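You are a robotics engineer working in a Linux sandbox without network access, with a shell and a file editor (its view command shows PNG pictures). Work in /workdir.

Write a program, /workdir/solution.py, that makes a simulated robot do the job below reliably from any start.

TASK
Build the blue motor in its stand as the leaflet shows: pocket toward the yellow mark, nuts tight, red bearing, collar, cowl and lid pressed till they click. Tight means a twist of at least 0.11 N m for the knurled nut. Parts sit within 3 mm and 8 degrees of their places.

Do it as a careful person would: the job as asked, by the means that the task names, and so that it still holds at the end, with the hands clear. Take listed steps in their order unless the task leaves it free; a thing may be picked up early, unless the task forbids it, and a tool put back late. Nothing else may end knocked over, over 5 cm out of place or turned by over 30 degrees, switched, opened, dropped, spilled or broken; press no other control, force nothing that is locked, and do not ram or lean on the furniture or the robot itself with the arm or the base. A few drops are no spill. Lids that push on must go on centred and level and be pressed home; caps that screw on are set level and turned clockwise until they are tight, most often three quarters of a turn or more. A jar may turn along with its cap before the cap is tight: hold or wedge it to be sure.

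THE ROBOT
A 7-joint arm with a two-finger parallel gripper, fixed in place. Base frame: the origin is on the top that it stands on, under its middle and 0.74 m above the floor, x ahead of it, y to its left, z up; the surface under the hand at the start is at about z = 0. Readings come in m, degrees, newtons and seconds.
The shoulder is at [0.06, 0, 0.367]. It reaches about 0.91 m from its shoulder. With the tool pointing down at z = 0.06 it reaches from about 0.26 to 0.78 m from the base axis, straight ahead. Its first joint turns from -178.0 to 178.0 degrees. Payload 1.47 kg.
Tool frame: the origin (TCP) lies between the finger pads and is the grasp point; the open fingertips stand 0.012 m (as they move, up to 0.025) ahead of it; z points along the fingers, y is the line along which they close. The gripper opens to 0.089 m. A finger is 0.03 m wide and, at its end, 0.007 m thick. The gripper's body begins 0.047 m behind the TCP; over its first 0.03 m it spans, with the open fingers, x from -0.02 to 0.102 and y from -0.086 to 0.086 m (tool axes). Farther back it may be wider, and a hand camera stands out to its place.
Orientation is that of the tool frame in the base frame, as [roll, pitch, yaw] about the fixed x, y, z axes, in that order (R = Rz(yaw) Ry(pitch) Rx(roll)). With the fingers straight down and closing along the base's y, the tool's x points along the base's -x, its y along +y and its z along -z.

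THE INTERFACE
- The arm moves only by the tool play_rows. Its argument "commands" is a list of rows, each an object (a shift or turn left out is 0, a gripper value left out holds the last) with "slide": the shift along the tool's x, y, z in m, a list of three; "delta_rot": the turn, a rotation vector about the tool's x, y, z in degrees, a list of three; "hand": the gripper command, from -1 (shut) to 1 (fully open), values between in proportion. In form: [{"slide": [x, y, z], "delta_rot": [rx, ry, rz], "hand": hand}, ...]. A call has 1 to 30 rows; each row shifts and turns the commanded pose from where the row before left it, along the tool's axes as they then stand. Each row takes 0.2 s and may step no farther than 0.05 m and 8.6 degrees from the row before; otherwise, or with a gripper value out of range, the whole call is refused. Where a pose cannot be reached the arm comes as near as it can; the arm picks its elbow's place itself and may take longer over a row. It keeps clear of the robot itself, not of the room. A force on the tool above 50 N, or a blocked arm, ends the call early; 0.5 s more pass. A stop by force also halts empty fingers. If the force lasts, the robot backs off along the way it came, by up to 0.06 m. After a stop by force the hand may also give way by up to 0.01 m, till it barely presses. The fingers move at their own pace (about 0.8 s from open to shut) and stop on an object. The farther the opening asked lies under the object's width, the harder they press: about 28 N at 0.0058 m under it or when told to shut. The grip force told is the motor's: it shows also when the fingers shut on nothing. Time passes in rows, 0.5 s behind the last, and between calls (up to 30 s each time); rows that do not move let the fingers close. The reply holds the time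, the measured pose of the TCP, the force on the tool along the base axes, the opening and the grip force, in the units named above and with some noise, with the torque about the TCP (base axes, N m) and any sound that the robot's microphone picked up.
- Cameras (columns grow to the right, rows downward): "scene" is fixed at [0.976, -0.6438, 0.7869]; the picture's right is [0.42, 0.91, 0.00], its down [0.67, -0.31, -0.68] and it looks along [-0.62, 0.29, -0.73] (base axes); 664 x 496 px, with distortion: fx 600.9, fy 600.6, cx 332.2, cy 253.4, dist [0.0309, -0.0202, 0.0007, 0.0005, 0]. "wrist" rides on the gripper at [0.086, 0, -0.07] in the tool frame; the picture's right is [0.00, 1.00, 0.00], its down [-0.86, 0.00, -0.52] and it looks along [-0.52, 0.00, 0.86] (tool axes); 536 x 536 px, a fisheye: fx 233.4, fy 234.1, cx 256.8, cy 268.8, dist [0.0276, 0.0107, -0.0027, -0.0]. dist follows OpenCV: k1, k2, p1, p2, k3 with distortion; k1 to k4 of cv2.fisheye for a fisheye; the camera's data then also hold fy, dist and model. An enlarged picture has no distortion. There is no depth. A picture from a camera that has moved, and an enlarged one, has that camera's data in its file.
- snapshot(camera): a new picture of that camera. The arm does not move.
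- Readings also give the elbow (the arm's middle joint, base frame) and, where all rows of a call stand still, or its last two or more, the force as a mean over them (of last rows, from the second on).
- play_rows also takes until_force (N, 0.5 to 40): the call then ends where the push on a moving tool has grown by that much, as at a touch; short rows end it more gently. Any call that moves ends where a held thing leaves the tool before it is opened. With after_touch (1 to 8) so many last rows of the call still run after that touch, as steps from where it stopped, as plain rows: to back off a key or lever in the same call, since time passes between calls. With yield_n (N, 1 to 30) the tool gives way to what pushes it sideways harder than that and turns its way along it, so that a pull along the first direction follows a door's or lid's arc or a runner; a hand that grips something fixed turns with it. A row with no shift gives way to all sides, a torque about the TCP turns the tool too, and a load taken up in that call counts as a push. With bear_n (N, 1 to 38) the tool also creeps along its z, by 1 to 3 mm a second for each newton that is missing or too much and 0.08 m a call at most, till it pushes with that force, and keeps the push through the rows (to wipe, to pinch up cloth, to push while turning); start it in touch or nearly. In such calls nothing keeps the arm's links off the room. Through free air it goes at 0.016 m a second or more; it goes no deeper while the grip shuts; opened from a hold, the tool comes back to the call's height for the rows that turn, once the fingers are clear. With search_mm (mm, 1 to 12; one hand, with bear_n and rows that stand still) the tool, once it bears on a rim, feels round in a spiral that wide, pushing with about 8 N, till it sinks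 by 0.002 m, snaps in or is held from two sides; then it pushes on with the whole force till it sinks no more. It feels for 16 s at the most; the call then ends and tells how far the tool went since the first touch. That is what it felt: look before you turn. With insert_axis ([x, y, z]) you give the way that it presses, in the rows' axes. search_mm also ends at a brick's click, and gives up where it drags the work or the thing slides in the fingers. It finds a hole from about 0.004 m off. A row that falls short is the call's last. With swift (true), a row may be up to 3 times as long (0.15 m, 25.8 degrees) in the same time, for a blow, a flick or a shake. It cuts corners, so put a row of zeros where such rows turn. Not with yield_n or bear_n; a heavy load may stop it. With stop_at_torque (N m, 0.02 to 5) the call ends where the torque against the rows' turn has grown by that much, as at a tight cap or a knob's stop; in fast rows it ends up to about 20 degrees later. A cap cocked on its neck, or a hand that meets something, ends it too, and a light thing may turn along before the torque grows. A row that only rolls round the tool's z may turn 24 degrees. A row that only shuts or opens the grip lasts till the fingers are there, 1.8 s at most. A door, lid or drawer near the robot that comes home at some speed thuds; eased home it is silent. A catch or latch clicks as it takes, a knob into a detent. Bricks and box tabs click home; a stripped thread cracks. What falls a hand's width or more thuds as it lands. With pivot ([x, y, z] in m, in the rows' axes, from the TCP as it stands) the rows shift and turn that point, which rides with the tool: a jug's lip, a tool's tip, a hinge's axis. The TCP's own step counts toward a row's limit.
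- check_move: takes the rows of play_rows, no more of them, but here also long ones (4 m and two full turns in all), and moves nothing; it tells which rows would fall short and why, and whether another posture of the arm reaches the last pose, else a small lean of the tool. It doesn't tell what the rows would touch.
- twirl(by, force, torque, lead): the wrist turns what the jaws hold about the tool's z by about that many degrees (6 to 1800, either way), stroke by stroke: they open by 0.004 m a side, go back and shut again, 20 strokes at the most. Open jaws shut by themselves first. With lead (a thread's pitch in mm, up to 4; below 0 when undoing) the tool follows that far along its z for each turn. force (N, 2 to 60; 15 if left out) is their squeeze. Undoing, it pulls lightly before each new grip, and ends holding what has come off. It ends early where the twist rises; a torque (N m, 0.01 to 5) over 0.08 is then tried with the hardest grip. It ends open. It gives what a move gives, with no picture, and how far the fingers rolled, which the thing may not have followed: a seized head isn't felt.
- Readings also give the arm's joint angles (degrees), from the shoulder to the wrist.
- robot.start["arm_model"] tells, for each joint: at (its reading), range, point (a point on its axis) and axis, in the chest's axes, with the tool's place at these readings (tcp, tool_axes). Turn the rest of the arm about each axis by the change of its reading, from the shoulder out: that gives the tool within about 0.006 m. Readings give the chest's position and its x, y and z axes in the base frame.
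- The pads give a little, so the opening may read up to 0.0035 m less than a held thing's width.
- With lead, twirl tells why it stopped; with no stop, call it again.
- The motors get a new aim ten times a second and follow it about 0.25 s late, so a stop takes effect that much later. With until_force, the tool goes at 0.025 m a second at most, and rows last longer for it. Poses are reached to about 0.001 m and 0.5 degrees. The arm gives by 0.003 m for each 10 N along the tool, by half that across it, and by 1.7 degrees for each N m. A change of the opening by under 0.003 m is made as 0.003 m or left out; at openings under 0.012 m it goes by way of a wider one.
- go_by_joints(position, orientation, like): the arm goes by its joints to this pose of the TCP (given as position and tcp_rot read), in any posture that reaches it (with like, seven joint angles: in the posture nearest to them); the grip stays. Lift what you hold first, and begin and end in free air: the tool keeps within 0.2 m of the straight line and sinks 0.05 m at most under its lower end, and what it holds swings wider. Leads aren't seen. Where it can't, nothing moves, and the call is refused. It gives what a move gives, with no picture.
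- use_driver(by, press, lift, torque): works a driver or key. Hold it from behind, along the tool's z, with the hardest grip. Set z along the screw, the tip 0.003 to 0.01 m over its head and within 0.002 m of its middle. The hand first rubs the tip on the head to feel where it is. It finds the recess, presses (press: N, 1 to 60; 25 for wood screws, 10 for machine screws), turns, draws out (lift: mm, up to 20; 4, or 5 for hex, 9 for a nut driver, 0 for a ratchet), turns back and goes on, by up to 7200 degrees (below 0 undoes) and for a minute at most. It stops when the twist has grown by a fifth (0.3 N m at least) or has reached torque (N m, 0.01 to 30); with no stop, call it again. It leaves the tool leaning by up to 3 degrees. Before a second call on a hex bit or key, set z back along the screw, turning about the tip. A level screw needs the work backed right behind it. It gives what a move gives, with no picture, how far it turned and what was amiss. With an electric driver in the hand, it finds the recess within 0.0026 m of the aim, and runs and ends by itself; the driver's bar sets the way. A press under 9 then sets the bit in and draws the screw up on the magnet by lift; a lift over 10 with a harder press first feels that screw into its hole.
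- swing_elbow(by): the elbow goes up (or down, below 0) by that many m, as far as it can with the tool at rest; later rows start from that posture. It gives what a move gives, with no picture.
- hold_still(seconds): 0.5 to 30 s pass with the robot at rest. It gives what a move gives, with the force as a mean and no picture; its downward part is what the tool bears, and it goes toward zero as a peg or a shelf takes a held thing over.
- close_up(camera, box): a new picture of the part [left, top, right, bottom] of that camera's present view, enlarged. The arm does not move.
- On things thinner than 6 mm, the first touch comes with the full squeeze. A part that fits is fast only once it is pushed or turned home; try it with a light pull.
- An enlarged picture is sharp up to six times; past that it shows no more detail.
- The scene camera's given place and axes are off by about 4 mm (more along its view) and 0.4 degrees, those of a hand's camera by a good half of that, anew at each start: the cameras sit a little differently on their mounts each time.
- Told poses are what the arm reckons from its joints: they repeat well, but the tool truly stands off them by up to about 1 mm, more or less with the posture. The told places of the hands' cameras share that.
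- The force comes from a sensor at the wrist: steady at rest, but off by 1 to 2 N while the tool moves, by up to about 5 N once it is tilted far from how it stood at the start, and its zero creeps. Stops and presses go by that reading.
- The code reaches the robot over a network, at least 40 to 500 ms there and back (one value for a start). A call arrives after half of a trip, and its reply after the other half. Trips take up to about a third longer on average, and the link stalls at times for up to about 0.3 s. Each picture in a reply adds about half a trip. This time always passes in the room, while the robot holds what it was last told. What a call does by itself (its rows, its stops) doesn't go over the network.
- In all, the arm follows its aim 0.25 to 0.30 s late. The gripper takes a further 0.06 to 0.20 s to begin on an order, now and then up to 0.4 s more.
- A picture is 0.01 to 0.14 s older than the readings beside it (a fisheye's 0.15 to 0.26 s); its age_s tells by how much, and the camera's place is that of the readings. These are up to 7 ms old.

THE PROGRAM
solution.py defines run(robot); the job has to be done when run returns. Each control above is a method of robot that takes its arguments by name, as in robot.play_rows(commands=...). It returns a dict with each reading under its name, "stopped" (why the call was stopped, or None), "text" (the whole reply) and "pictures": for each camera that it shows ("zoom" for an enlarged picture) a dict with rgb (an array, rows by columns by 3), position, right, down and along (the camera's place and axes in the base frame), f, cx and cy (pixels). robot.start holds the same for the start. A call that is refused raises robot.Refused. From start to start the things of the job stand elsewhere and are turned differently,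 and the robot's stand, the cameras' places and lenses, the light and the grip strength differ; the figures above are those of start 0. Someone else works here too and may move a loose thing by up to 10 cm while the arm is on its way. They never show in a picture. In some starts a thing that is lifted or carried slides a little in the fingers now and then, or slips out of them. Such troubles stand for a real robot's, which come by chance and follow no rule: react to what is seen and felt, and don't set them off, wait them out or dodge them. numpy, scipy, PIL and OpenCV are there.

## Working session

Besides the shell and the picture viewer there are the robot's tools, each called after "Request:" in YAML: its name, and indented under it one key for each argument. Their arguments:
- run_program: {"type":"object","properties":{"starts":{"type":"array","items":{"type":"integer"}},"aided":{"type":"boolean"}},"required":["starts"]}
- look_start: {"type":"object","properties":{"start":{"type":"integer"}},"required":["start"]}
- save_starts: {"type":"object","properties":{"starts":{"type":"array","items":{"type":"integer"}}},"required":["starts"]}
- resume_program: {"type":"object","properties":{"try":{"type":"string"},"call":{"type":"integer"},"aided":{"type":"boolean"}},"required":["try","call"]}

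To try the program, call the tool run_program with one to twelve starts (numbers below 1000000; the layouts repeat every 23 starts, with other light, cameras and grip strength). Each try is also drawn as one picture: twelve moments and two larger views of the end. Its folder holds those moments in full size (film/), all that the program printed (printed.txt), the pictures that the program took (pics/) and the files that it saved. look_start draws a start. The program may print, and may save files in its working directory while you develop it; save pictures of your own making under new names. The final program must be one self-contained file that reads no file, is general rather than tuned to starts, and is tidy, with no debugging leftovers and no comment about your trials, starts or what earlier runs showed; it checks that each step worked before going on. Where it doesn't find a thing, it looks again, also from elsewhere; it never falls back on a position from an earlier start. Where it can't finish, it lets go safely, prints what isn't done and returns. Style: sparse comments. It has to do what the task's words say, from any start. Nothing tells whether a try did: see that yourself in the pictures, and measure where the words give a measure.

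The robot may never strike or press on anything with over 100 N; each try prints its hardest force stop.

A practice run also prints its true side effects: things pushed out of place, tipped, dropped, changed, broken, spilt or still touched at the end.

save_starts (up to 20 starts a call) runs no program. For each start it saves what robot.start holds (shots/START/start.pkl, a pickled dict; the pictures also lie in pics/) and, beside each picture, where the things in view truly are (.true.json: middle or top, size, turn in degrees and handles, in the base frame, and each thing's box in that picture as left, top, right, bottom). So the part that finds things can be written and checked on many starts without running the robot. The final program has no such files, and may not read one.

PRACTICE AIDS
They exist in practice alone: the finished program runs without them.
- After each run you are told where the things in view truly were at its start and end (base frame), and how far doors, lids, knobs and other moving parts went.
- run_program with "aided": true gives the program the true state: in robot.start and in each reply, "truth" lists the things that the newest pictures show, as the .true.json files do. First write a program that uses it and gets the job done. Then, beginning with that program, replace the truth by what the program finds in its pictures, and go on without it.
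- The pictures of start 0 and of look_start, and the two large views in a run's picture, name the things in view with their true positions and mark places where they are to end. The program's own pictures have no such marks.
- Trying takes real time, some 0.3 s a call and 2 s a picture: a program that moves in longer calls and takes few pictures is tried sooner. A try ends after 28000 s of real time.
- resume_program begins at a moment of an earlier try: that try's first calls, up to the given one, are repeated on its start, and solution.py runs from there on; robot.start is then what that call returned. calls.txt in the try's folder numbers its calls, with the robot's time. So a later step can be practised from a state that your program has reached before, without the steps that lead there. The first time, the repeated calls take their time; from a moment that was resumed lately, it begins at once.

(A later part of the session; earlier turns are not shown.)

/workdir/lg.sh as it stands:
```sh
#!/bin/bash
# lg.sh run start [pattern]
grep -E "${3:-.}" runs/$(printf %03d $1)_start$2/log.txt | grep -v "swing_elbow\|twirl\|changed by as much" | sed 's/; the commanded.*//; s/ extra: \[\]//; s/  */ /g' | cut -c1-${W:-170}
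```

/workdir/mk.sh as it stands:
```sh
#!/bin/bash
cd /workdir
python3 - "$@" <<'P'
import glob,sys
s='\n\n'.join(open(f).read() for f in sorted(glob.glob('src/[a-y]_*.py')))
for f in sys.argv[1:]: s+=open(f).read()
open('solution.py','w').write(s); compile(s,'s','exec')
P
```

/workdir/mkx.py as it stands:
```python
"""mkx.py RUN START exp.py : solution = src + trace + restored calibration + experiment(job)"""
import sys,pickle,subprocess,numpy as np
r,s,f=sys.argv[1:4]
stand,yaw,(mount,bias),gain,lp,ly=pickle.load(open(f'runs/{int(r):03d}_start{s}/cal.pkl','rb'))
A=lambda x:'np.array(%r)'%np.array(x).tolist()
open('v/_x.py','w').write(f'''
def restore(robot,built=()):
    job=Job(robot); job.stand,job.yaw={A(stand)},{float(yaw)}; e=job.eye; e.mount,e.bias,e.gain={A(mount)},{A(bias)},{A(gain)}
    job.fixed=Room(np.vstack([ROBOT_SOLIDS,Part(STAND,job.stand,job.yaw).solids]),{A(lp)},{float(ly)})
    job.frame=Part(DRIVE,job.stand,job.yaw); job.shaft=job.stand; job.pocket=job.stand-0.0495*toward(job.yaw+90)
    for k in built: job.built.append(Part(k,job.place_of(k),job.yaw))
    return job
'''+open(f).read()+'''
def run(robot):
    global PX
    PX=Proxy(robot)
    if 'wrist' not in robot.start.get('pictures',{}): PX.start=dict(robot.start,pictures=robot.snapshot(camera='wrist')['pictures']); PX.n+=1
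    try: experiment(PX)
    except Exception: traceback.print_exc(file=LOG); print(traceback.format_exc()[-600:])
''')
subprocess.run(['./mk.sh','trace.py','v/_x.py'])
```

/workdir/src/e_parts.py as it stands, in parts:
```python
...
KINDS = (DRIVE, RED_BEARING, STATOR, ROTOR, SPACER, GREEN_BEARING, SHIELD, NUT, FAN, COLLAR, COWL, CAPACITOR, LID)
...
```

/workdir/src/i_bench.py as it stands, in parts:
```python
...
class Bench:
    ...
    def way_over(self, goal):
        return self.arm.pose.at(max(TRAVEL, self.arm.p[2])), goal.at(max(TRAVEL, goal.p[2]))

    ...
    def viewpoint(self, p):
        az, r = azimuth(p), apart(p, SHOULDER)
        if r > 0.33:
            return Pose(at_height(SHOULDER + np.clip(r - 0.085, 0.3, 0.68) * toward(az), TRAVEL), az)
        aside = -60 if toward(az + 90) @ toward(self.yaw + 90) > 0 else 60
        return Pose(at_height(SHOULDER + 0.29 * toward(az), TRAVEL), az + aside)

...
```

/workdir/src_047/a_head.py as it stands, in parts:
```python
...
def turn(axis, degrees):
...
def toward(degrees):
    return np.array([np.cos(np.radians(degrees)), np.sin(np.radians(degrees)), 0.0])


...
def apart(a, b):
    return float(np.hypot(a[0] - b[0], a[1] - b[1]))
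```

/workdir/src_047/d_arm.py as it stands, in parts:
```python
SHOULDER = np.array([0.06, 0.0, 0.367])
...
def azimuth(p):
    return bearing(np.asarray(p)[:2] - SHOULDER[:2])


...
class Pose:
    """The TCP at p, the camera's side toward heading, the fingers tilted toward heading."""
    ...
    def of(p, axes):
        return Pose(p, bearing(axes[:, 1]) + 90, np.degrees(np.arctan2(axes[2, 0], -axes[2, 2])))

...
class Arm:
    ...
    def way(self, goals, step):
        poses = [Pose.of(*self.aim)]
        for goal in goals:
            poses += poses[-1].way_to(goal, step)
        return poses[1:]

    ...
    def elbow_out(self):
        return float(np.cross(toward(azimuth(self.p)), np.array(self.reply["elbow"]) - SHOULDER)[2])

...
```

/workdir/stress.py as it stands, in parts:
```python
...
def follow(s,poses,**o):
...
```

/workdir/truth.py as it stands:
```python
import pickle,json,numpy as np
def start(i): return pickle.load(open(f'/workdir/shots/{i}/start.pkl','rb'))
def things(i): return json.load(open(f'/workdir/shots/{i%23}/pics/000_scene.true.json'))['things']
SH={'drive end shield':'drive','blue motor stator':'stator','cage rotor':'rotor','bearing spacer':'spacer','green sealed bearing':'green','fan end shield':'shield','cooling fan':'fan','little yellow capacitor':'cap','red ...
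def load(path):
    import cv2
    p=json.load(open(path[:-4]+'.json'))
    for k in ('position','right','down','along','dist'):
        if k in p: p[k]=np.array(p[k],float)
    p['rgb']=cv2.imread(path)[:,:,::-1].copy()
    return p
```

```bash
cd /workdir && W=200 ./lg.sh 48 400 | awk -F'[][]' '$2>490 && $2<560' | grep -v "via"; echo; W=170 ./lg.sh 48 406 | awk -F'[][]' '$2>500' | grep -v "sweep\|via\|screw\|bear\|in hand\|locate" | head -24; echo;  W=170 ./lg.sh 48 404 | awk -F'[][]' '$2>570' | grep -v "sweep\|via\|screw\|bear\|in hand\|locate" | head -14
```

```text
[494] lift green bearing [-115.8 -39.7 0. ] cost 0.0 tilt 0 roll 0 w 21.8 [ 0.3 0. 27.7] 
[496] in hand green d [-0.4 0.1 0. ] q 0.78 [-115.8 -39.6 -0. ] w 21.8 TRUE [-115.8 -40. 4. ] z[0.0, 0.007] tilt0 yaw104.0
[500] in hand green d [-0.7 0.1 0. ] q 0.87 [ 0.4 -0.2 153.1] w 21.8 TRUE [ 0.2 0. 157. ] z[0.153, 0.16] tilt0 yaw130.0
[502] bear 5 yield_n foot [ 1.7 -0.1 97. ] w 21.8 [0.1, -0.56, 1.02]
[507] locate green bearing [ 0.4 -0.1 97. ] yaw -0.3 q 0.80 TRUE [ 1.2 0. 101. ] z[0.097, 0.104] tilt0 yaw130.0
[507] DONE green bearing t 815 shaft [ 0.2 -0.1 0. ]
[512] measure fan end shield [ 266.1 -145.1 0. ] 0.98 TRUE [ 266.2 -145. 9. ] z[0.0, 0.017] tilt0 yaw53.0
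[524] lift fan end shield [ 266.1 -145.1 0. ] cost 4.8 tilt 20 roll -16 w 64.0 [-13.8 0. 24.2] 
[528] TROUBLE Slipped('a part slipped out of the fingers') fan end shield [ -89.1 -150.5 11.3]
[539] sweep [ -89.1 -150.5 0. ]
[539] after TRUE [-128.8 -120. 305. ] z[0.285, 0.325] tilt22 yaw52.0
[546] sweep [-260. 100. 0.]
[553] sweep [ 20. 100. 0.]

[506] TROUBLE Slipped('test') knurled nut [130.3 -8.9 134.8]
[515] after TRUE [146.9 -28.3 8. ] z[-0.001, 0.017] tilt90 yaw-148.0
[520] measure knurled nut LYING 122 [147. -28.8 0. ] 0.80 TRUE [146.9 -28.3 8. ] z[-0.001, 0.017] tilt90 yaw-148.0
[531] lift knurled nut [147. -28.8 0. ] cost 0.5 tilt 0 roll -32 w 15.7 [-0. 0. 27.1] 
[536] set_down [135.6 -29.8 0. ]
[541] measure knurled nut LYING 122 [135.5 -29.9 0. ] 1.00 TRUE [134.9 -29.3 8. ] z[-0.002, 0.017] tilt90 yaw-148.0
[548] lift FAIL knurled nut [135.5 -29.9 0. ] cost 3.5 tilt -30 roll -32 w 28.5 None 2TRUE [134.9 -29.3 8. ] z[-0.002, 0.017] tilt90 yaw-148.0
[553] measure knurled nut [ 41.5 -201.4 0. ] 1.00 TRUE [ 42. -201.4 7. ] z[0.0, 0.014] tilt0 yaw-87.0
[562] lift knurled nut [ 41.5 -201.5 0. ] cost 0.0 tilt 0 roll 0 w 16.0 [-0.9 0. 31.3] 
[603] DONE knurled nut t 1050 shaft [0.1 0.3 0. ]
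[608] measure knurled nut [-250.8 9.6 0. ] 0.77 TRUE [-251.2 10.3 7. ] z[0.0, 0.014] tilt0 yaw40.0
[621] lift knurled nut [-250.7 9.6 0. ] cost 0.0 tilt 0 roll 0 w 16.0 [-0.1 0. 31.1] 
[666] DONE knurled nut t 1293 shaft [0.1 0.3 0. ]
[672] measure knurled nut [-370.9 -103.9 0. ] 0.92 TRUE [-370.1 -102.8 7. ] z[0.0, 0.014] tilt0 yaw51.0
[685] lift knurled nut [-370.9 -103.9 0. ] cost 0.0 tilt 0 roll 0 w 16.0 [-0.2 -0. 30.9] 
[728] DONE knurled nut t 1549 shaft [0.1 0.3 0. ]
[734] measure knurled nut LYING 121 [135.4 -29.4 0. ] 1.00 TRUE [134.9 -29.3 8. ] z[-0.002, 0.017] tilt90 yaw-148.0 extra: [('knurl', 0.3, [127.0, 27.0])]
[740] lift FAIL knurled nut [135.4 -29.4 0. ] cost 5.5 tilt -30 roll -32 w 28.8 None 2TRUE [134.9 -29.3 8. ] z[-0.002, 0.017] tilt90 yaw-148.0
[746] measure knurled nut LYING 122 [135.6 -29.5 0. ] 1.00 TRUE [134.9 -29.3 8. ] z[-0.002, 0.017] tilt90 yaw-148.0 extra: [('knurl', 0.3, [127.0, 27.0])]
[752] lift FAIL knurled nut [135.6 -29.5 0. ] cost 7.5 tilt -30 roll -32 w 28.8 None 2TRUE [134.9 -29.3 8. ] z[-0.002, 0.017] tilt90 yaw-148.0
[757] measure knurled nut LYING 122 [135.4 -29.6 0. ] 1.00 TRUE [134.9 -29.3 8. ] z[-0.002, 0.017] tilt90 yaw-148.0 extra: [('knurl', 0.3, [127.0, 27.0])]
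[763] lift FAIL knurled nut [135.4 -29.6 0. ] cost 9.5 tilt -30 roll -32 w 28.8 None 2TRUE [134.9 -29.3 8. ] z[-0.002, 0.017] tilt90 yaw-148.0
[847] measure knurled nut LYING 122 [135.5 -29.7 0. ] 1.00 TRUE [134.9 -29.3 8. ] z[-0.002, 0.017] tilt90 yaw-148.0 extra: [('knurl', 0.31, [127.0, 27.0])]
[853] lift FAIL knurled nut [135.5 -29.7 0. ] cost 11.5 tilt -30 roll -32 w 28.8 None 2TRUE [134.9 -29.3 8. ] z[-0.002, 0.017] tilt90 yaw-148.0

[571] TROUBLE Slipped('test') knurled nut [ 0.7 119.9 244.3]
[580] after TRUE [-14.3 162.1 9. ] z[-0.004, 0.021] tilt56 yaw-174.0
[585] measure knurled nut [119.8 -45.3 0. ] 1.00 TRUE [119.7 -45.9 7. ] z[0.0, 0.014] tilt0 yaw146.0 extra: [('colla', 0.3, [-289.0, 48.0])]
[594] lift knurled nut [119.8 -45.4 0. ] cost 0.0 tilt 0 roll 0 w 15.6 [ 0.4 0. 31.2] 
[631] DONE knurled nut t 1169 shaft [-0.1 0.4 0. ]
[636] measure MISS knurled nut LYING 217 [-14.3 159.6 0. ] 0.00 TRUE [-14.3 162.1 9. ] z[-0.004, 0.021] tilt56 yaw-174.0 extra: [('colla', 0.3, [-289.0, 48.0])]
[641] measure knurled nut [-121.5 107.4 0. ] 0.99 TRUE [-121.3 107.1 7. ] z[0.0, 0.014] tilt0 yaw167.0 extra: [('colla', 0.3, [-289.0, 48.0])]
[653] lift knurled nut [-121.5 107.5 0. ] cost 0.7 tilt 0 roll -40 w 15.9 [-0.5 0. 30.7] 
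[696] DONE knurled nut t 1459 shaft [-0.1 0.4 0. ]
[701] measure knurled nut LYING 567 [-14. 160.2 0. ] 0.55 TRUE [-14.3 162.1 9. ] z[-0.004, 0.021] tilt56 yaw-174.0 extra: [('colla', 0.3, [-289.0, 48.0])]
[712] lift FAIL knurled nut [-14. 160.2 0. ] cost 0.5 tilt 0 roll 30 w 29.1 None 2TRUE [-14.3 162.1 9. ] z[-0.004, 0.021] tilt56 yaw-174.0
[717] measure knurled nut [ 289. -181.7 0. ] 1.00 TRUE [ 288.7 -181.8 7. ] z[0.0, 0.014] tilt0 yaw-109.0 extra: [('colla', 0.3, [-289.0, 48.0])]
[729] lift knurled nut [ 288.9 -181.9 0. ] cost 5.7 tilt 20 roll 20 w 15.6 [-12.7 0. 26.5] 
[734] set_down [ 195.4 -120.3 0. ]
```

```bash
cd /workdir && cat >> trace.py <<'E'
JL=open('joints.txt','w',buffering=1)
_note=Arm.note
def note(s,r,**k):
    p=np.array(r['position']); P=Pose.of(p,Rotation.from_euler("xyz",r["tcp_rot"],degrees=True).as_matrix()); az=azimuth(p)
    print(PX.n,'r %.2f az %.0f z %.2f roll %.0f tilt %.0f'%(apart(p,SHOULDER),az,p[2],P.roll,P.tilt),np.round(r['joint angles']).astype(int).tolist(),'out %.2f'%np.cross(toward(az),np.array(r['elbow'])-SHOULDER)[2],file=JL)
    return _note(s,r,**k)
Arm.note=note
E
cat > exp10.py <<'E'
def experiment(robot):
    job=restore(robot,KINDS[:4]); a=job.arm
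    g=job.viewpoint(job.stand+turn('z',job.yaw)@[-0.1798,-0.0304,0])
    for p in a.way(job.way_over(g),0.04):
        a.follow([p])
        if abs(a.elbow_out())>0.12: break
E
python3 mkx.py 48 404 exp10.py; cat kin0.py | head -40
```

```text
from truth import *
from scipy.spatial.transform import Rotation as Rot
m=start(0)['arm_model']
def fk(q,m=m):
    R=np.eye(3);t=np.zeros(3);pts=[];axs=[]
    for i in range(7):
        a=np.array(m['axis'][i]);a/=np.linalg.norm(a);p=np.array(m['point'][i])
        pts.append(R@p+t);axs.append(R@a)
        Ri=Rot.from_rotvec(a*np.radians(q[i]-m['at'][i])).as_matrix()
        t=t+R@(p-Ri@p);R=R@Ri
    return R@np.array(m['tcp'])+t,R@np.array(m['tool_axes']).T,np.array(pts),np.array(axs)
if __name__=='__main__':
    np.set_printoptions(precision=4,suppress=True)
    for i in (0,5):
        for x in fk(np.zeros(7),start(i)['arm_model']): print(x)
```

Request:
resume_program:
  try: "048_start404"
  call: 424

```text
start 404: the program ran to its end; ended at 701 s after 15 calls; force stops 0; side effects: none; picture: runs/049_start404/film.png
truly, at the start (base frame, m): drive end shield middle [0.158, -0.322, 0.04], turned -92.0 degrees; blue motor stator middle [0.171, -0.185, 0.025], turned 12.0 degrees; cage rotor middle [0.717, -0.206, 0.064], turned -93.0 degrees; bearing spacer middle [0.281, -0.142, 0.004], turned -53.0 degrees; green sealed bearing middle [0.531, -0.305, 0.004], turned 123.0 degrees; fan end shield middle [0.452, -0.027, 0.009], turned 0.0 degrees; cooling fan middle [0.341, -0.189, 0.006], turned 143.0 degrees; little yellow capacitor middle [0.3, -0.294, 0.022], turned -87.0 degrees; red sealed bearing middle [0.219, -0.038, 0.004], turned -41.0 degrees; knurled nut middle [0.358, -0.123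, 0.007], turned 128.0 degrees; knurled nut middle [0.329, -0.068, 0.007], turned 167.0 degrees; knurled nut middle [0.526, -0.216, 0.007], turned 145.0 degrees; knurled nut middle [0.739, -0.357, 0.007], turned -109.0 degrees; fan collar middle [0.49, -0.254, 0.004], turned 120.0 degrees; blue fan cowl middle [0.747, -0.29, 0.018], turned -164.0 degrees; pocket lid middle [0.314, -0.024, 0.009], turned 6.0 degrees
truly, at the end (base frame, m): drive end shield middle [0.45, -0.175, 0.08], turned -90.0 degrees; blue motor stator middle [0.45, -0.191, 0.074], turned 0.0 degrees; cage rotor middle [0.45, -0.175, 0.074], turned -79.0 degrees; bearing spacer middle [0.271, -0.206, 0.004], turned 7.0 degrees; green sealed bearing middle [0.531, -0.305, 0.004], turned 123.0 degrees; fan end shield middle [0.452, -0.027, 0.009], turned 0.0 degrees; cooling fan middle [0.341, -0.189, 0.006], turned 143.0 degrees; little yellow capacitor middle [0.3, -0.294, 0.022], turned -87.0 degrees; knurled nut middle [0.358, -0.123, 0.007], turned 128.0 degrees; knurled nut middle [0.329, -0.068, 0.007], turned 167.0 degrees; knurled nut middle [0.57, -0.221, 0.007], turned 146.0 degrees; knurled nut middle [0.739, -0.357, 0.007], turned -109.0 degrees; fan collar middle [0.496, -0.268, 0.004], turned 53.0 degrees; blue fan cowl middle [0.747, -0.29, 0.018], turned -164.0 degrees; pocket lid middle [0.314, -0.024, 0.009], turned 6.0 degrees; rotor rest middle [0.61, -0.115, 0.024], turned 0.0 degrees
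```

```bash
cd /workdir && ls && wc -l src/*.py && ls runs | tail -20 && cat runs/049_start404/joints.txt | head -40
```

```text
base.py
dev.py
ed.py
exp1.py
exp10.py
exp2.py
exp3.py
exp4.py
exp5.py
exp6.py
exp7.py
exp8.py
exp9.py
gather.py
ih.py
kin0.py
layouts.pkl
lg.sh
mk.sh
mkx.py
mont.py
pics
pics.py
rec.py
rect.py
runs
shots
solution.py
src
src_019
src_024
src_037
src_044
src_047
start0
stress.py
t1.py
t10.py
t11.py
t12.py
t13.py
t14.py
t15.py
t16.py
t17.py
t18.py
t19.py
t2.py
t20.py
t21.py
t22.py
t23.py
t24.py
t25.py
t26.py
t27.py
t28.py
t29.py
t3.py
t30.py
t31.py
t32.py
t33.py
t34.py
t35.py
t36.py
t37.py
t4.py
t5.py
t6.py
t7.py
t8.py
t9.py
trace.py
truth.py
unused.py
v
   62 src/a_head.py
  108 src/b_view.py
   87 src/c_edges.py
  161 src/d_arm.py
  175 src/e_parts.py
   92 src/f_eye.py
  157 src/g_grasp.py
  114 src/h_find.py
  416 src/i_bench.py
  283 src/j_job.py
 1655 total
047_start305
047_start306
047_start307
047_start308
047_start309
047_start310
047_start311
048_start400
048_start401
048_start402
048_start403
048_start404
048_start405
048_start406
048_start407
048_start408
048_start409
048_start410
048_start411
049_start404
1 r 0.29 az -44 z 0.05 roll 40 tilt 30 [-14, 20, -34, 160, 123, 36, -162] out 0.05
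2 r 0.29 az -44 z 0.08 roll 40 tilt 30 [-13, 8, -36, 163, 115, 27, -155] out 0.02
3 r 0.29 az -44 z 0.12 roll 40 tilt 30 [-12, -6, -36, 166, 102, 18, -143] out -0.02
4 r 0.29 az -45 z 0.15 roll 40 tilt 30 [-17, -20, -32, 172, 73, 11, -115] out -0.05
5 r 0.29 az -44 z 0.19 roll 40 tilt 30 [-46, -30, -5, 175, 57, 23, -97] out -0.00
6 r 0.29 az -45 z 0.19 roll 33 tilt 28 [-59, -31, 15, 176, 67, 24, -92] out 0.04
7 r 0.29 az -44 z 0.19 roll 26 tilt 26 [-59, -32, 20, 176, 65, 22, -80] out 0.05
8 r 0.29 az -45 z 0.19 roll 19 tilt 24 [-61, -33, 26, 176, 63, 20, -67] out 0.06
9 r 0.29 az -45 z 0.19 roll 11 tilt 22 [-62, -34, 30, 177, 57, 20, -52] out 0.06
10 r 0.29 az -44 z 0.19 roll 4 tilt 19 [-64, -34, 33, 176, 50, 20, -37] out 0.07
11 r 0.29 az -44 z 0.19 roll -3 tilt 17 [-68, -36, 38, 175, 46, 23, -26] out 0.08
12 r 0.29 az -45 z 0.19 roll -10 tilt 15 [-72, -36, 42, 173, 44, 26, -17] out 0.10
13 r 0.29 az -44 z 0.19 roll -17 tilt 13 [-76, -36, 46, 171, 41, 30, -8] out 0.11
14 r 0.29 az -44 z 0.19 roll -24 tilt 11 [-80, -36, 49, 169, 40, 33, 1] out 0.12
15 r 0.29 az -44 z 0.19 roll -32 tilt 8 [-83, -36, 50, 167, 38, 36, 8] out 0.12
```

```bash
cd /workdir && cat src/a_head.py src/d_arm.py
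```

```text
"""Builds the capacitor motor of the leaflet in its stand.

Lengths are in metres and angles in degrees, except in the part drawings, which are in millimetres.
"""
import re
from contextlib import suppress
from dataclasses import dataclass, field, replace
from functools import cache
from itertools import product

import cv2
import numpy as np
from scipy.optimize import least_squares
from scipy.spatial.transform import Rotation

MM = 0.001
UP = np.array([0.0, 0.0, 1.0])


class Trouble(Exception):
    pass


class Blocked(Trouble):
    pass


class Slipped(Trouble):
    pass


def turn(axis, degrees):
    c, s = np.cos(np.radians(degrees)), np.sin(np.radians(degrees))
    i, j = {"x": (1, 2), "y": (2, 0), "z": (0, 1)}[axis]
    m = np.eye(3)
    m[i, i] = m[j, j] = c
    m[i, j], m[j, i] = -s, s
    return m


def wrap(degrees, period=360.0):
    return (degrees + period / 2) % period - period / 2


def ramp(x, low, high):
    return np.clip((x - low) / (high - low), 0, 1)


def toward(degrees):
    return np.array([np.cos(np.radians(degrees)), np.sin(np.radians(degrees)), 0.0])


def bearing(v):
    return float(np.degrees(np.arctan2(v[1], v[0])))


def at_height(p, z):
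    return np.array([p[0], p[1], z], float)


def apart(a, b):
    return float(np.hypot(a[0] - b[0], a[1] - b[1]))
SHOULDER = np.array([0.06, 0.0, 0.367])
JAW_SPAN = 0.0888
FLIP = np.diag([1.0, -1.0, -1.0])


def azimuth(p):
    return bearing(np.asarray(p)[:2] - SHOULDER[:2])


def tip_reach(opening):
    """How far the fingertips stand ahead of the TCP: they swing on 55 mm links."""
    return np.sqrt(0.055 ** 2 - (opening / 2 - 0.009) ** 2) - 0.030


@dataclass
class Pose:
    """The TCP at p, the camera's side toward heading, the fingers tilted toward heading."""
    p: np.ndarray
    heading: float
    tilt: float = 0.0

    @staticmethod
    def of(p, axes):
        return Pose(p, bearing(axes[:, 1]) + 90, np.degrees(np.arctan2(axes[2, 0], -axes[2, 2])))

    @property
    def axes(self):
        return turn("z", self.heading) @ FLIP @ turn("y", self.tilt)

    @property
    def roll(self):
        """About the angle of the last joint."""
        return wrap(self.heading - azimuth(self.p))

    def shifted(self, by):
        return Pose(self.p + by, self.heading, self.tilt)

    def at(self, z):
        return Pose(at_height(self.p, z), self.heading, self.tilt)

    def way_to(self, goal, step=0.04):
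        """Poses on the way to goal; long ways bend round the base, and the last joint never passes its end."""
        length = np.linalg.norm(goal.p - self.p)
        swing = azimuth(goal.p) - azimuth(self.p)
        spin = swing + goal.roll - self.roll
        n = int(max(length * 1.1 / step, np.hypot(spin, goal.tilt - self.tilt) / 8)) + 1
        poses = []
        for t in np.arange(1, n + 1) / n:
            p = self.p + t * (goal.p - self.p)
            if abs(swing) > 15:
                r = (1 - t) * apart(self.p, SHOULDER) + t * apart(goal.p, SHOULDER)
                p = at_height(SHOULDER + r * toward(azimuth(self.p) + t * swing), p[2])
            poses.append(Pose(p, self.heading + t * spin, self.tilt + t * (goal.tilt - self.tilt)))
        return poses


class Arm:
    def __init__(self, robot):
        self.robot = robot
        self.clicked = False
        self.holding = 0.0
        self.note(robot.start, lost_aim=True)

    def note(self, reply, lost_aim=False):
        self.reply = reply
        self.p = np.array(reply["position"])
        self.axes = Rotation.from_euler("xyz", reply["tcp_rot"], degrees=True).as_matrix()
        self.opening = reply["grip_width"]
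        self.clicked |= bool(re.search("heard:.*(snap|click)", reply["text"]))
        self.stopped = reply["stopped"] or "out of reach" * ("out of reach" in reply["text"])
        if lost_aim or self.stopped:
            self.aim = (self.p, self.axes)
        if self.holding and ("left the tool" in self.stopped or self.opening < self.holding - 0.004):
            raise Slipped("a part slipped out of the fingers")
        return reply

    @property
    def pose(self):
        return Pose.of(self.p, self.axes)

    def rows(self, poses, most_turn=8.5):
        (p, axes), rows = self.aim, []
        for pose in poses:
            twist = Rotation.from_matrix(axes.T @ pose.axes).as_rotvec(degrees=True)
            n = int(np.linalg.norm(twist) / most_turn) + 1
            for _ in range(n):
                rows.append({"slide": (axes.T @ (pose.p - p) / n).tolist(), "delta_rot": (twist / n).tolist()})
                axes = axes @ Rotation.from_rotvec(twist / n, degrees=True).as_matrix()
            p, axes = pose.p, pose.axes
        return rows

    def follow(self, poses, **options):
        rows = self.rows(poses)
        self.aim = (poses[-1].p, poses[-1].axes)
        for first in range(0, len(rows), 30):
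            self.note(self.robot.play_rows(commands=rows[first:first + 30], **options))
            if "left the tool" in self.stopped:  # the empty fingers have let go of what they touched
                return self.follow(poses[np.argmin([np.linalg.norm(pose.p - self.p) for pose in poses]):], **options)
            if self.stopped:
                return False
        return True

    def way(self, goals, step):
        poses = [Pose.of(*self.aim)]
        for goal in goals:
            poses += poses[-1].way_to(goal, step)
        return poses[1:]

    def move(self, *goals, step=0.04, **options):
        return self.follow(self.way(goals, step), **options)

    def can_reach(self, *goals):
        poses = self.way(goals, 0.04)
        rows = self.rows(poses[::-1 - len(poses) // 30][::-1], most_turn=90)
        return "would fall short" not in self.robot.check_move(commands=rows)

    @property
    def tips(self):
        return self.p + tip_reach(self.opening) * self.axes[:, 2]

    def settle(self):
        """In free air the reading tells where the robot's own aim lies, to within its steps."""
        p, axes = self.aim
        twist = Rotation.from_matrix(axes.T @ self.axes).as_rotvec()
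        shift = self.p - p
        self.aim = (p + shift * (1.0 if np.linalg.norm(shift) > 1.2 * MM else 0.3),
                    axes @ Rotation.from_rotvec(twist * (1.0 if np.linalg.norm(twist) > 0.012 else 0.3)).as_matrix())

    def rest(self, seconds=0.5):
        return self.note(self.robot.hold_still(seconds=seconds))

    def elbow_out(self):
        return float(np.cross(toward(azimuth(self.p)), np.array(self.reply["elbow"]) - SHOULDER)[2])

    def raise_elbow(self):
        if abs(self.elbow_out()) > 0.05:
            self.note(self.robot.swing_elbow(by=0.2), lost_aim=True)

    def go_by_joints(self, goal):
        """To goal, in the posture that has the elbow up."""
        orientation = Rotation.from_matrix(goal.axes).as_euler("xyz", degrees=True)
        like = [azimuth(goal.p), 0, 0, 120, 0, 60, -goal.roll]
        reply = self.robot.go_by_joints(position=goal.p.tolist(), orientation=orientation.tolist(), like=like)
        self.note(reply, lost_aim=True)

    def grip(self, opening):
        return self.note(self.robot.play_rows(commands=[{"hand": float(np.clip(2 * opening / JAW_SPAN - 1, -1, 1))}]))

    def bear(self, force, seconds, **options):
        """Pushes straight down with that force."""
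        rows = [{"slide": [0, 0, 0]}] * round(seconds / 0.2)
        return self.note(self.robot.play_rows(commands=rows, bear_n=force, **options), lost_aim=True)

    def twirl(self, **options):
        return self.note(self.robot.twirl(**options), lost_aim=True)

    def unwind(self):
        """Turns the last joint back to its middle."""
        pose, by = self.pose, self.reply["joint angles"][6]
        n = int(abs(by) / 8) + 1
        return self.follow([Pose(pose.p, pose.heading + by * (k + 1) / n) for k in range(n)])
```

```bash
cd /workdir && cat src/i_bench.py
```

```text
CARRY = 0.025
TALL = (DRIVE, STATOR, ROTOR, COWL, CAPACITOR)


@dataclass
class Held:
    """A part in the hand: its foot in the tool frame, and its turn against the hand's heading."""
    kind: Kind
    foot: np.ndarray
    yaw: float
    grasp: Grasp


class Bench:
    """Knows what stands where, and picks up and sets down loose parts."""

    def __init__(self, robot):
        self.arm = Arm(robot)
        self.eye = Eye(self.arm)
        self.loose, self.built = [], []
        self.held = None
        self.fallen = set()

    def wanted(self, kind):
        if kind.upright:
            return self.wanted(kind.upright) * (kind.upright in self.fallen)
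        return (4 if kind is NUT else 1) - sum(part.kind is kind for part in [*self.built, self.held] if part)

    def known(self, kind):
        """The surest sightings of a kind, as many as are still wanted."""
        parts = [part for part in self.loose if kind in (part.kind, part.kind.upright) and part.sure]
        return sorted(parts, key=lambda part: -part.trust)[:self.wanted(kind)]

    def standing(self):
        return [part for part in self.loose
                if part in self.known(part.kind) or part.sure > 0.55 and self.wanted(part.kind)]

    def room(self, *without):
        return self.fixed.plus(part for part in self.standing() + self.built if part not in without)

    def go(self, *poses, **options):
        if not self.arm.move(*poses, **options):
            raise Blocked(f"the arm was stopped: {self.arm.stopped}")
        self.arm.settle()

    def way_over(self, goal):
        return self.arm.pose.at(max(TRAVEL, self.arm.p[2])), goal.at(max(TRAVEL, goal.p[2]))

    def travel(self, goal):
        """Up, across and down to goal, with an empty hand."""
        self.go(*self.way_over(goal))
        self.arm.raise_elbow()
        if goal.p[2] < TRAVEL:
            self.go(goal)

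    def spots(self, half_y, cell):
        """Places on the bench that the hand reaches well."""
        spots = Grid(self.stand, 0.33, half_y, cell, self.yaw).points(0).reshape(-1, 3)
        radius = np.linalg.norm(spots[:, :2] - SHOULDER[:2], axis=1)
        return spots[(radius > 0.27) & (radius < 0.66) & (np.linalg.norm(spots - self.stand, axis=1) > 0.11)]

    def detour(self, goal, room):
        """A pose on the way to goal that keeps the held part over bare bench, above all where it rises or sinks."""
        start, held = self.arm.pose, self.held

        def hazard(poses):
            feet = np.array([pose.p + pose.axes @ held.foot for pose in poses]) * [1, 1, 0]
            gaps = [room.distance(feet + z * UP) - min(held.kind.radius, 0.045) for z in (MM, 0.04)]
            return ramp(np.array(gaps), 0.01, -0.005).sum(0).mean()

        def cost(via):
            legs = sum(apart(end.p, via.p) * (1 + 8 * (end.p + end.axes @ held.foot)[2])
                       * (0.25 + hazard(end.way_to(via.at(end.p[2]), 0.02))) for end in (start, goal))
            return legs + 2 * abs(goal.p[2] - start.p[2]) * hazard([via])

        roll, tilt = (start.roll + goal.roll) / 2, (start.tilt + goal.tilt) / 2
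        vias = [Pose(at_height(p, start.p[2]), azimuth(p) + roll, tilt) for p in self.spots(0.15, 0.03)]
        vias = [via for via in vias if reachable(via) and reachable(via.at(max(goal.p[2], start.p[2]) + 0.05))
                and apart(start.p, via.p) + apart(via.p, goal.p) < apart(start.p, goal.p) + 0.2]
        return min([start, goal.at(start.p[2]), *vias], key=cost)

    def carry(self, goal, slack=0.0):
        """Takes the held part to goal, no higher than what stands in the way asks for."""
        arm, held, room = self.arm, self.held, self.room()
        disc = Grid([0, 0], 0.07, 0.07, 0.005).points(0).reshape(-1, 3)
        disc = disc[np.linalg.norm(disc, axis=1) <= held.kind.radius]
        load = held.foot + np.vstack([disc, np.linspace(0, held.kind.height * UP, 12)]) @ goal.axes
        heights = -(goal.axes @ held.foot)[2] + np.arange(CARRY, 0.17, 0.01)

        def lowest(pose):
            clear = (z for z in heights if room.clearance(pose.at(z), arm.opening, arm.opening, load) > 0.014)
            return next(clear, heights[-1])

        via = self.detour(goal, room)
        out, on = [arm.pose, *arm.pose.way_to(via, 0.015)], [via, *via.way_to(goal.at(via.p[2]), 0.015)]
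        z = [max(lowest(pose), arm.p[2]) for pose in out] + [max(lowest(pose), goal.p[2]) for pose in on]
        z = np.minimum(np.maximum.accumulate(z), np.maximum.accumulate(z[::-1])[::-1]) + slack
        way = out + on
        steps = [pose.at(max(z[k:k + 2])) for k in range(len(way) - 1) for pose in way[k:k + 2]]
        self.go(*steps, goal.shifted(slack * UP), step=0.017)

    def align(self, goal):
        """Takes out what a long move has left over."""
        for _ in range(3):
            if np.linalg.norm(self.arm.p - goal.p) > 0.6 * MM or abs(wrap(self.arm.pose.heading - goal.heading)) > 0.6:
                self.go(goal)

    def find_stand(self):
        arm, eye = self.arm, self.eye
        grid = Grid([0.45, 0], 0.5, 0.75, 2 * MM)
        found = [c for picture in arm.robot.start["pictures"].values()
                 for c in stand_candidates(View(picture, colour_gain(picture["rgb"])), grid)]
        guesses = [xy for _, xy in sorted(found, key=lambda c: -c[0]) if 0.25 < apart(xy, SHOULDER) < 0.7]
        for guess in guesses + [SHOULDER + 0.42 * toward(a) for a in (0, -35, 35)]:
            az = azimuth(guess)
            top = eye.above(at_height(SHOULDER + max(apart(guess, SHOULDER), 0.38) * toward(az), 0), az, 0.36)
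            arm.move(arm.pose.at(0.4))
            arm.go_by_joints(top.at(0.4))
            self.go(top)
            arm.rest()
            eye.gain = colour_gain(eye.wide().picture["rgb"])
            view = eye.look(at_height(guess, 0.04)[None], 0.19)
            for _, xy in stand_candidates(view, Grid(guess, 0.15, 0.15, MM)):
                yaw, share = mark_yaw(view, at_height(xy, 0))
                if share > 0.25 and self.measure_stand(at_height(xy, 0), yaw):
                    return
        raise Trouble("the stand was not found")

    def measure_stand(self, middle, yaw):
        arm, eye, az = self.arm, self.eye, azimuth(middle)
        shots = []
        for roll, over in ((-100, True), (-100, False), (0, False), (0, True), (100, True), (100, False)):
            self.go(eye.above(middle, az + roll, 0.175) if over else Pose(at_height(middle, 0.175), az + roll))
            arm.raise_elbow()
            arm.rest()
            shots.append((eye.look(at_height(middle, 0.02)[None], 0.088), arm.axes, eye.off_hand()))
        stand, mount, bias = calibrate(shots, Part(STAND, middle, yaw))
        if stand.sure > 0.5:
            self.stand, self.yaw, eye.mount, eye.bias = stand.p, stand.yaw, mount, bias
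        return stand.sure > 0.5

    def sweep(self, middle, half_x, half_y, roll=0):
        az, r = azimuth(middle), np.clip(apart(middle, SHOULDER) - 0.04, 0.33, 0.64)
        self.travel(Pose(at_height(SHOULDER + r * toward(az), 0.33), az + roll))
        self.arm.rest()
        view = self.eye.sweep(middle, half_x, half_y, self.yaw)
        return view, Grid(middle, half_x + 0.04, half_y + 0.03, MM, self.yaw)

    def survey(self):
        sweeps = [self.sweep(self.stand + x * toward(self.yaw), 0.16, 0.235) for x in (-0.26, 0.02, 0.3)]
        self.top = stitched([sweeps[k][0] for k in (0, 2, 1)], Grid(self.stand, 0.5, 0.32, MM, self.yaw))
        leaflet, yaw, share = find_leaflet(self.top, self.stand, self.yaw)
        if share < 0.4:
            raise Trouble("the leaflet was not found")
        self.fixed = Room(np.vstack([ROBOT_SOLIDS, Part(STAND, self.stand, self.yaw).solids]), leaflet, yaw)
        for sweep in sweeps:
            self.chart(*sweep)
        for kind in LOOKS:
            self.search(kind, self.wanted(kind))

    def spot(self, view, grid, kinds=LOOKS):
        kinds = [kind for kind in kinds if self.wanted(kind)]
        return spot_parts(view, grid, kinds, self.fixed, self.built, self.fallen)

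    def chart(self, view, grid, kinds=LOOKS):
        """Enters what a view shows. Of two sightings in one place the surer one stays, unless one part fell there."""
        self.loose = [part for part in self.loose if self.wanted(part.kind)]
        for part in self.spot(view, grid, kinds):
            rivals = [old for old in self.loose if (old.kind is part.kind or not (part.dropped or old.dropped))
                      and apart(old.p, part.p) < 0.4 * (old.kind.width + part.kind.width) + 0.002]
            same = [old for old in rivals if old.kind is part.kind and apart(old.p, part.p) < 0.004]
            if same:
                same[0].sure = max(same[0].sure, part.sure)
            elif all(old.trust < part.sure for old in rivals):
                surer = self.fixed.plus(self.built + [old for old in self.standing() if old.trust > part.sure])
                if part.dropped or surer.distance(part.p[None] + MM * UP)[0] > 0:
                    part.doubts += bool(part.kind in TALL or part.kind.upright) and in_line(view, part, surer)
                    self.loose = [old for old in self.loose if old not in rivals] + [part]

    def search(self, kind, count=1, near=None):
        """Looks over the bench, from ever new places, till that many of a kind are known."""
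        lines = ((-0.26, 0.02, 0.3), 0.1, 0), ((-0.26, 0.02, 0.3), -0.12, 0), ((-0.38, -0.12, 0.16, 0.4), 0.0, 70)
        spots = [(self.stand + turn("z", self.yaw) @ [x, y, 0], roll) for xs, y, roll in lines for x in xs]
        if near is not None:
            spots = [(near, 0), *sorted(spots, key=lambda spot: apart(spot[0], near) + spot[1])]
        for middle, roll in spots:
            if sum(part.trust > 0.3 for part in self.known(kind)) < count:
                self.chart(*self.sweep(middle, 0.14, 0.14, roll))

    def viewpoint(self, p):
        az, r = azimuth(p), apart(p, SHOULDER)
        if r > 0.33:
            return Pose(at_height(SHOULDER + np.clip(r - 0.085, 0.3, 0.68) * toward(az), TRAVEL), az)
        aside = -60 if toward(az + 90) @ toward(self.yaw + 90) > 0 else 60
        return Pose(at_height(SHOULDER + 0.29 * toward(az), TRAVEL), az + aside)

    def look_at(self, part, spare):
        self.arm.rest()
        return self.eye.look(part.edges, spare)

    def measure(self, part):
        """Looks at a part and its neighbours from above and corrects its place; one that is not there is struck off."""
        self.travel(self.viewpoint(part.p))
        view = self.look_at(part, 0.015)
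        seen = sight(view, part.kind, part.under_foot, part.dropped)
        there = seen.sure > max(0.3, (0.55 if part.kind.upright else 0.4) - 0.1 * part.doubts * part.dropped)
        if there:
            part.p, part.yaw, part.lean = seen.p, seen.yaw, seen.lean
            part.sure = part.sure if seen.sure > 0.6 else min(part.sure, seen.sure)
        else:
            part.sure, part.doubts = 0.0, part.doubts + 1
        self.chart(self.eye.look(part.p[None], 0.085), Grid(part.p, 0.11, 0.11, MM))
        half_x, half_y = np.abs(part.p - self.stand)[:2] / 2 + 0.15
        self.chart(self.eye.wide(), Grid((part.p + self.stand) / 2, half_x, half_y, 2 * MM), TALL)
        return view if there and part in self.loose else None

    def lift(self, part, grasp, first_view):
        """Grips a part; False if it has moved, is out of reach or was missed."""
        arm, kind = self.arm, part.kind
        over = grasp.pose.shifted((kind.height - kind.tips + 0.03) * UP)
        if not arm.can_reach(*self.way_over(over), grasp.pose):
            part.misses.append((grasp.pose, np.inf))
            return False
        part.misses.append((grasp.pose, 2))
        self.travel(over)
        arm.grip(grasp.opening)
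        view = self.look_at(part, 0.008)
        if fit_place([view], part).sure < 0.25:
            part.doubts += 1
            return False
        seen = fit_place([first_view, view], part)
        pose = grasp.following(part, seen)
        part.p, part.yaw = seen.p, seen.yaw
        self.align(pose.at(over.p[2]))
        if not arm.move(pose, step=0.003, until_force=8):
            if arm.p[2] > pose.p[2] + 1.5 * MM:
                return False
            self.go(arm.pose.shifted(MM * UP))
        arm.grip(0)
        arm.rest()
        if abs(arm.opening - grasp.width) > (0.75 if kind in (*TWINS, LYING_NUT) else 4.5) * MM:
            part.doubts += 1
            if kind in TWINS and abs(arm.opening - TWINS[kind].width) < 0.5 * MM:
                part.kind, part.sure, part.doubts = TWINS[kind], 1.0, 0
            arm.grip(grasp.opening)
            return False
        yaw = part.yaw - arm.pose.heading
        squared = wrap(yaw, 90) if kind is SHIELD else 0.0
        self.held = Held(kind, (part.p - arm.p) @ arm.axes * [1, 0, 1], yaw - squared, grasp)
        arm.holding = arm.opening
        self.loose.remove(part)
        return True

    def holding_at(self, foot, heading):
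        """The pose that brings the held part's foot to this place."""
        tilt = self.held.grasp.pose.tilt
        return Pose(foot - Pose(foot, heading, tilt).axes @ self.held.foot, heading, tilt)

    @property
    def foot(self):
        return self.arm.p + self.arm.axes @ self.held.foot

    def let_go(self, gap=0.008):
        arm, held = self.arm, self.held
        part = Part(held.kind, self.foot, arm.pose.heading + held.yaw)
        self.held, arm.holding = None, 0.0
        arm.grip(held.grasp.width + gap)
        self.go(arm.pose.shifted((held.kind.height - held.kind.tips + 0.012) * UP), step=0.01)
        return part

    def is_bare(self, part):
        return colours(self.top.sample(self.top.project(part.footprint)[None]))["white"].mean() < 0.03

    def free_spots(self, part, grasp):
        """Bare places near a part where this grasp can set it down and a plain one can take it up later."""
        kind = part.kind
        room = self.room(part).plus([Part(MOTOR, self.stand, self.yaw)])
        spots = self.spots(0.12 if kind is ROTOR else 0.18, 0.015)
        gap = np.minimum(room.distance(spots + MM * UP) - min(kind.radius, 0.04), 0.035)
        spots, cost = spots[gap > 0.006], (np.linalg.norm(spots - part.p, axis=1) - 15 * gap)[gap > 0.006]
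        for spare, twists in ((0.014, (0,)), (0.01, (-30, 30, -60, 60, -90, 90)), (0.005, (0, -45, 45, -90, 90))):
            for spot, twist in product(spots[np.argsort(cost)], twists):
                spin = azimuth(spot) - azimuth(part.p) + twist
                there = Part(kind, spot, part.yaw + spin)
                pose = grasp.following(part, there)
                if reachable(pose) and room.distance(there.footprint).min() > spare and self.is_bare(there) \
                        and self.room(part).clearance(pose, grasp.width, grasp.opening) > spare / 2 \
                        and plan_grasp(there, room, True, self.suits(there), spare / 2):
                    yield spot, pose.heading

    def suits(self, part):
        """The stator has to be held so that the last joint can turn its pocket to the mark."""
        spin = self.yaw - part.yaw - azimuth(self.stand)
        return lambda heading: part.kind is not STATOR or abs(wrap(heading + spin)) < MAX_ROLL

    def set_down(self, slack=0.0):
        """Puts the held part, whose height in the hand is known to within slack, on a free spot."""
        arm, held = self.arm, self.held
        part = Part(held.kind, self.foot, arm.pose.heading + held.yaw)
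        grasp = replace(held.grasp, pose=self.holding_at(self.foot, arm.pose.heading))
        for spot, heading in self.free_spots(part, grasp):
            over = self.holding_at(spot + 0.012 * UP, heading)
            if arm.can_reach(arm.pose.shifted(0.03 * UP), over):
                self.carry(over, slack)
                arm.move(over.shifted(-(0.013 + slack) * UP), step=0.0012, until_force=3)
                self.loose.append(self.let_go())
                self.loose[-1].p[2] = 0
                return
        raise Trouble(f"there is no room to set the {held.kind.name} down")

    def stand_up(self):
        """Gives the lying part in the hand a quarter turn and lets it down on its foot, as far as the hand can."""
        arm, held, kind = self.arm, self.held, self.held.kind.upright
        pose = replace(arm.pose, tilt=held.grasp.pose.tilt - np.copysign(90, held.grasp.pose.tilt))
        foot = pose.axes @ (held.foot + held.kind.height / 2 * UP @ arm.axes) - kind.height / 2 * UP
        foot[2] = min(foot[2], (hand_points(held.grasp.width, held.grasp.opening) @ pose.axes[2]).min() - 2.5 * MM)
        self.held = Held(kind, foot @ pose.axes, 0.0, replace(held.grasp, pose=pose))
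        self.set_down()

    def fetch(self, part, view=None):
        """Brings a part to a free spot."""
        view = view or self.measure(part)
        grasp = view and plan_grasp(part, self.room(part), False)
        if grasp and next(self.free_spots(part, grasp), None) and self.lift(part, grasp, view):
            self.set_down(0.015 * part.dropped)

    def easiest_to_move(self, part, extra=()):
        """A part that no plain grasp can take, or a neighbour that hems it in."""
        def cost(other):
            grasp = plan_grasp(other, self.room(other), False)
            if grasp is None or other is part:
                return grasp.cost if grasp else np.inf
            room = self.room(part, other).plus(extra)
            return grasp.cost + (2 if plan_grasp(part, room, True, self.suits(part), 0.003) else
                                 15 if plan_grasp(part, room, False) else 30 + 100 * apart(part.p, other.p))

        own = cost(part)
        near = [other for other in self.standing() if other.kind is not REST and apart(other.p, part.p) < 0.16]
        return part if own < 4 else min(near, key=cost)

    def choose(self, kind, near):
        """A part of this kind. One that is not found may lie on its side or have been taken for its twin."""
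        self.search(kind, near=near)
        if not self.known(kind):
            self.fallen.add(kind)
            self.search(kind, near=near)
        if not self.known(kind):
            twins = [part for part in self.loose if part.kind is TWINS.get(kind) and part.sure]
            if not twins:
                raise Trouble(f"the {kind.name} was not found")
            twin = min(twins, key=lambda part: part.trust)
            twin.kind, twin.sure = kind, 1.0
        return min(self.known(kind), key=lambda part: (len(part.misses), apart(part.p, self.stand)))

    def take(self, kind):
        last = None
        for _ in range(16):
            part = self.choose(kind, last)
            last, view = part.p, self.measure(part)
            if view is None:
                continue
            grasp = None if part.lean else plan_grasp(part, self.room(part), True, self.suits(part))
            if grasp is None:
                other = self.easiest_to_move(part)
                part.doubts += part.sure < 0.6
                self.fetch(other, view if other is part else None)
            elif self.lift(part, grasp, view):
                if part.kind is kind:
                    return
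                self.stand_up()
        raise Trouble(f"the {kind.name} could not be picked up")

    def hemmed_in(self):
        """Parts that the grown motor would keep the hand from taking at their turn."""
        motor = self.fixed.plus([Part(MOTOR, self.stand, self.yaw)])
        for k, kind in enumerate(KINDS[1:], 1):
            for part in self.known(kind):
                room = motor.plus(other for other in self.standing()
                                  if other is not part and other.kind not in KINDS[:k])
                if not (plan_grasp(part, room, True, self.suits(part), 0.003) if apart(part.p, self.stand) < 0.16
                        else plan_grasp(part, motor, False, margin=0.005)):
                    yield part

    def clear_stand(self):
        for _ in range(10):
            part = min(self.hemmed_in(), key=lambda part: len(part.misses), default=None)
            if part is None:
                return
            self.fetch(self.easiest_to_move(part, [Part(MOTOR, self.stand, self.yaw)]))

    def start_over(self, trouble):
        """After a slip or a stop: frees the hand and looks for what has fallen."""
        arm = self.arm
        if isinstance(trouble, Slipped):
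            lost = self.foot
            self.fallen.add(self.held.kind.upright or self.held.kind)
            self.held, arm.holding = None, 0.0
            arm.rest(1.5)
            if arm.opening > 0.002:  # it still hangs by a rod or a rim
                arm.move(arm.pose.at(0.03), step=0.003, until_force=4)
                arm.grip(arm.opening + 0.02)
            self.go(arm.pose.at(max(arm.p[2] + 0.02, TRAVEL)))
            self.chart(*self.sweep(at_height(lost, 0), 0.14, 0.14))
        elif trouble and self.held:
            self.set_down()

    def withdraw(self):
        """Puts down what the hand still holds and takes the hand clear."""
        with suppress(Trouble):
            if self.held:
                self.set_down()
        self.arm.holding = 0.0
        if self.held:
            self.arm.move(self.arm.pose.shifted(-self.foot[2] * UP), step=0.003, until_force=3)
            self.let_go()
        self.go(self.arm.pose.at(0.3))
```

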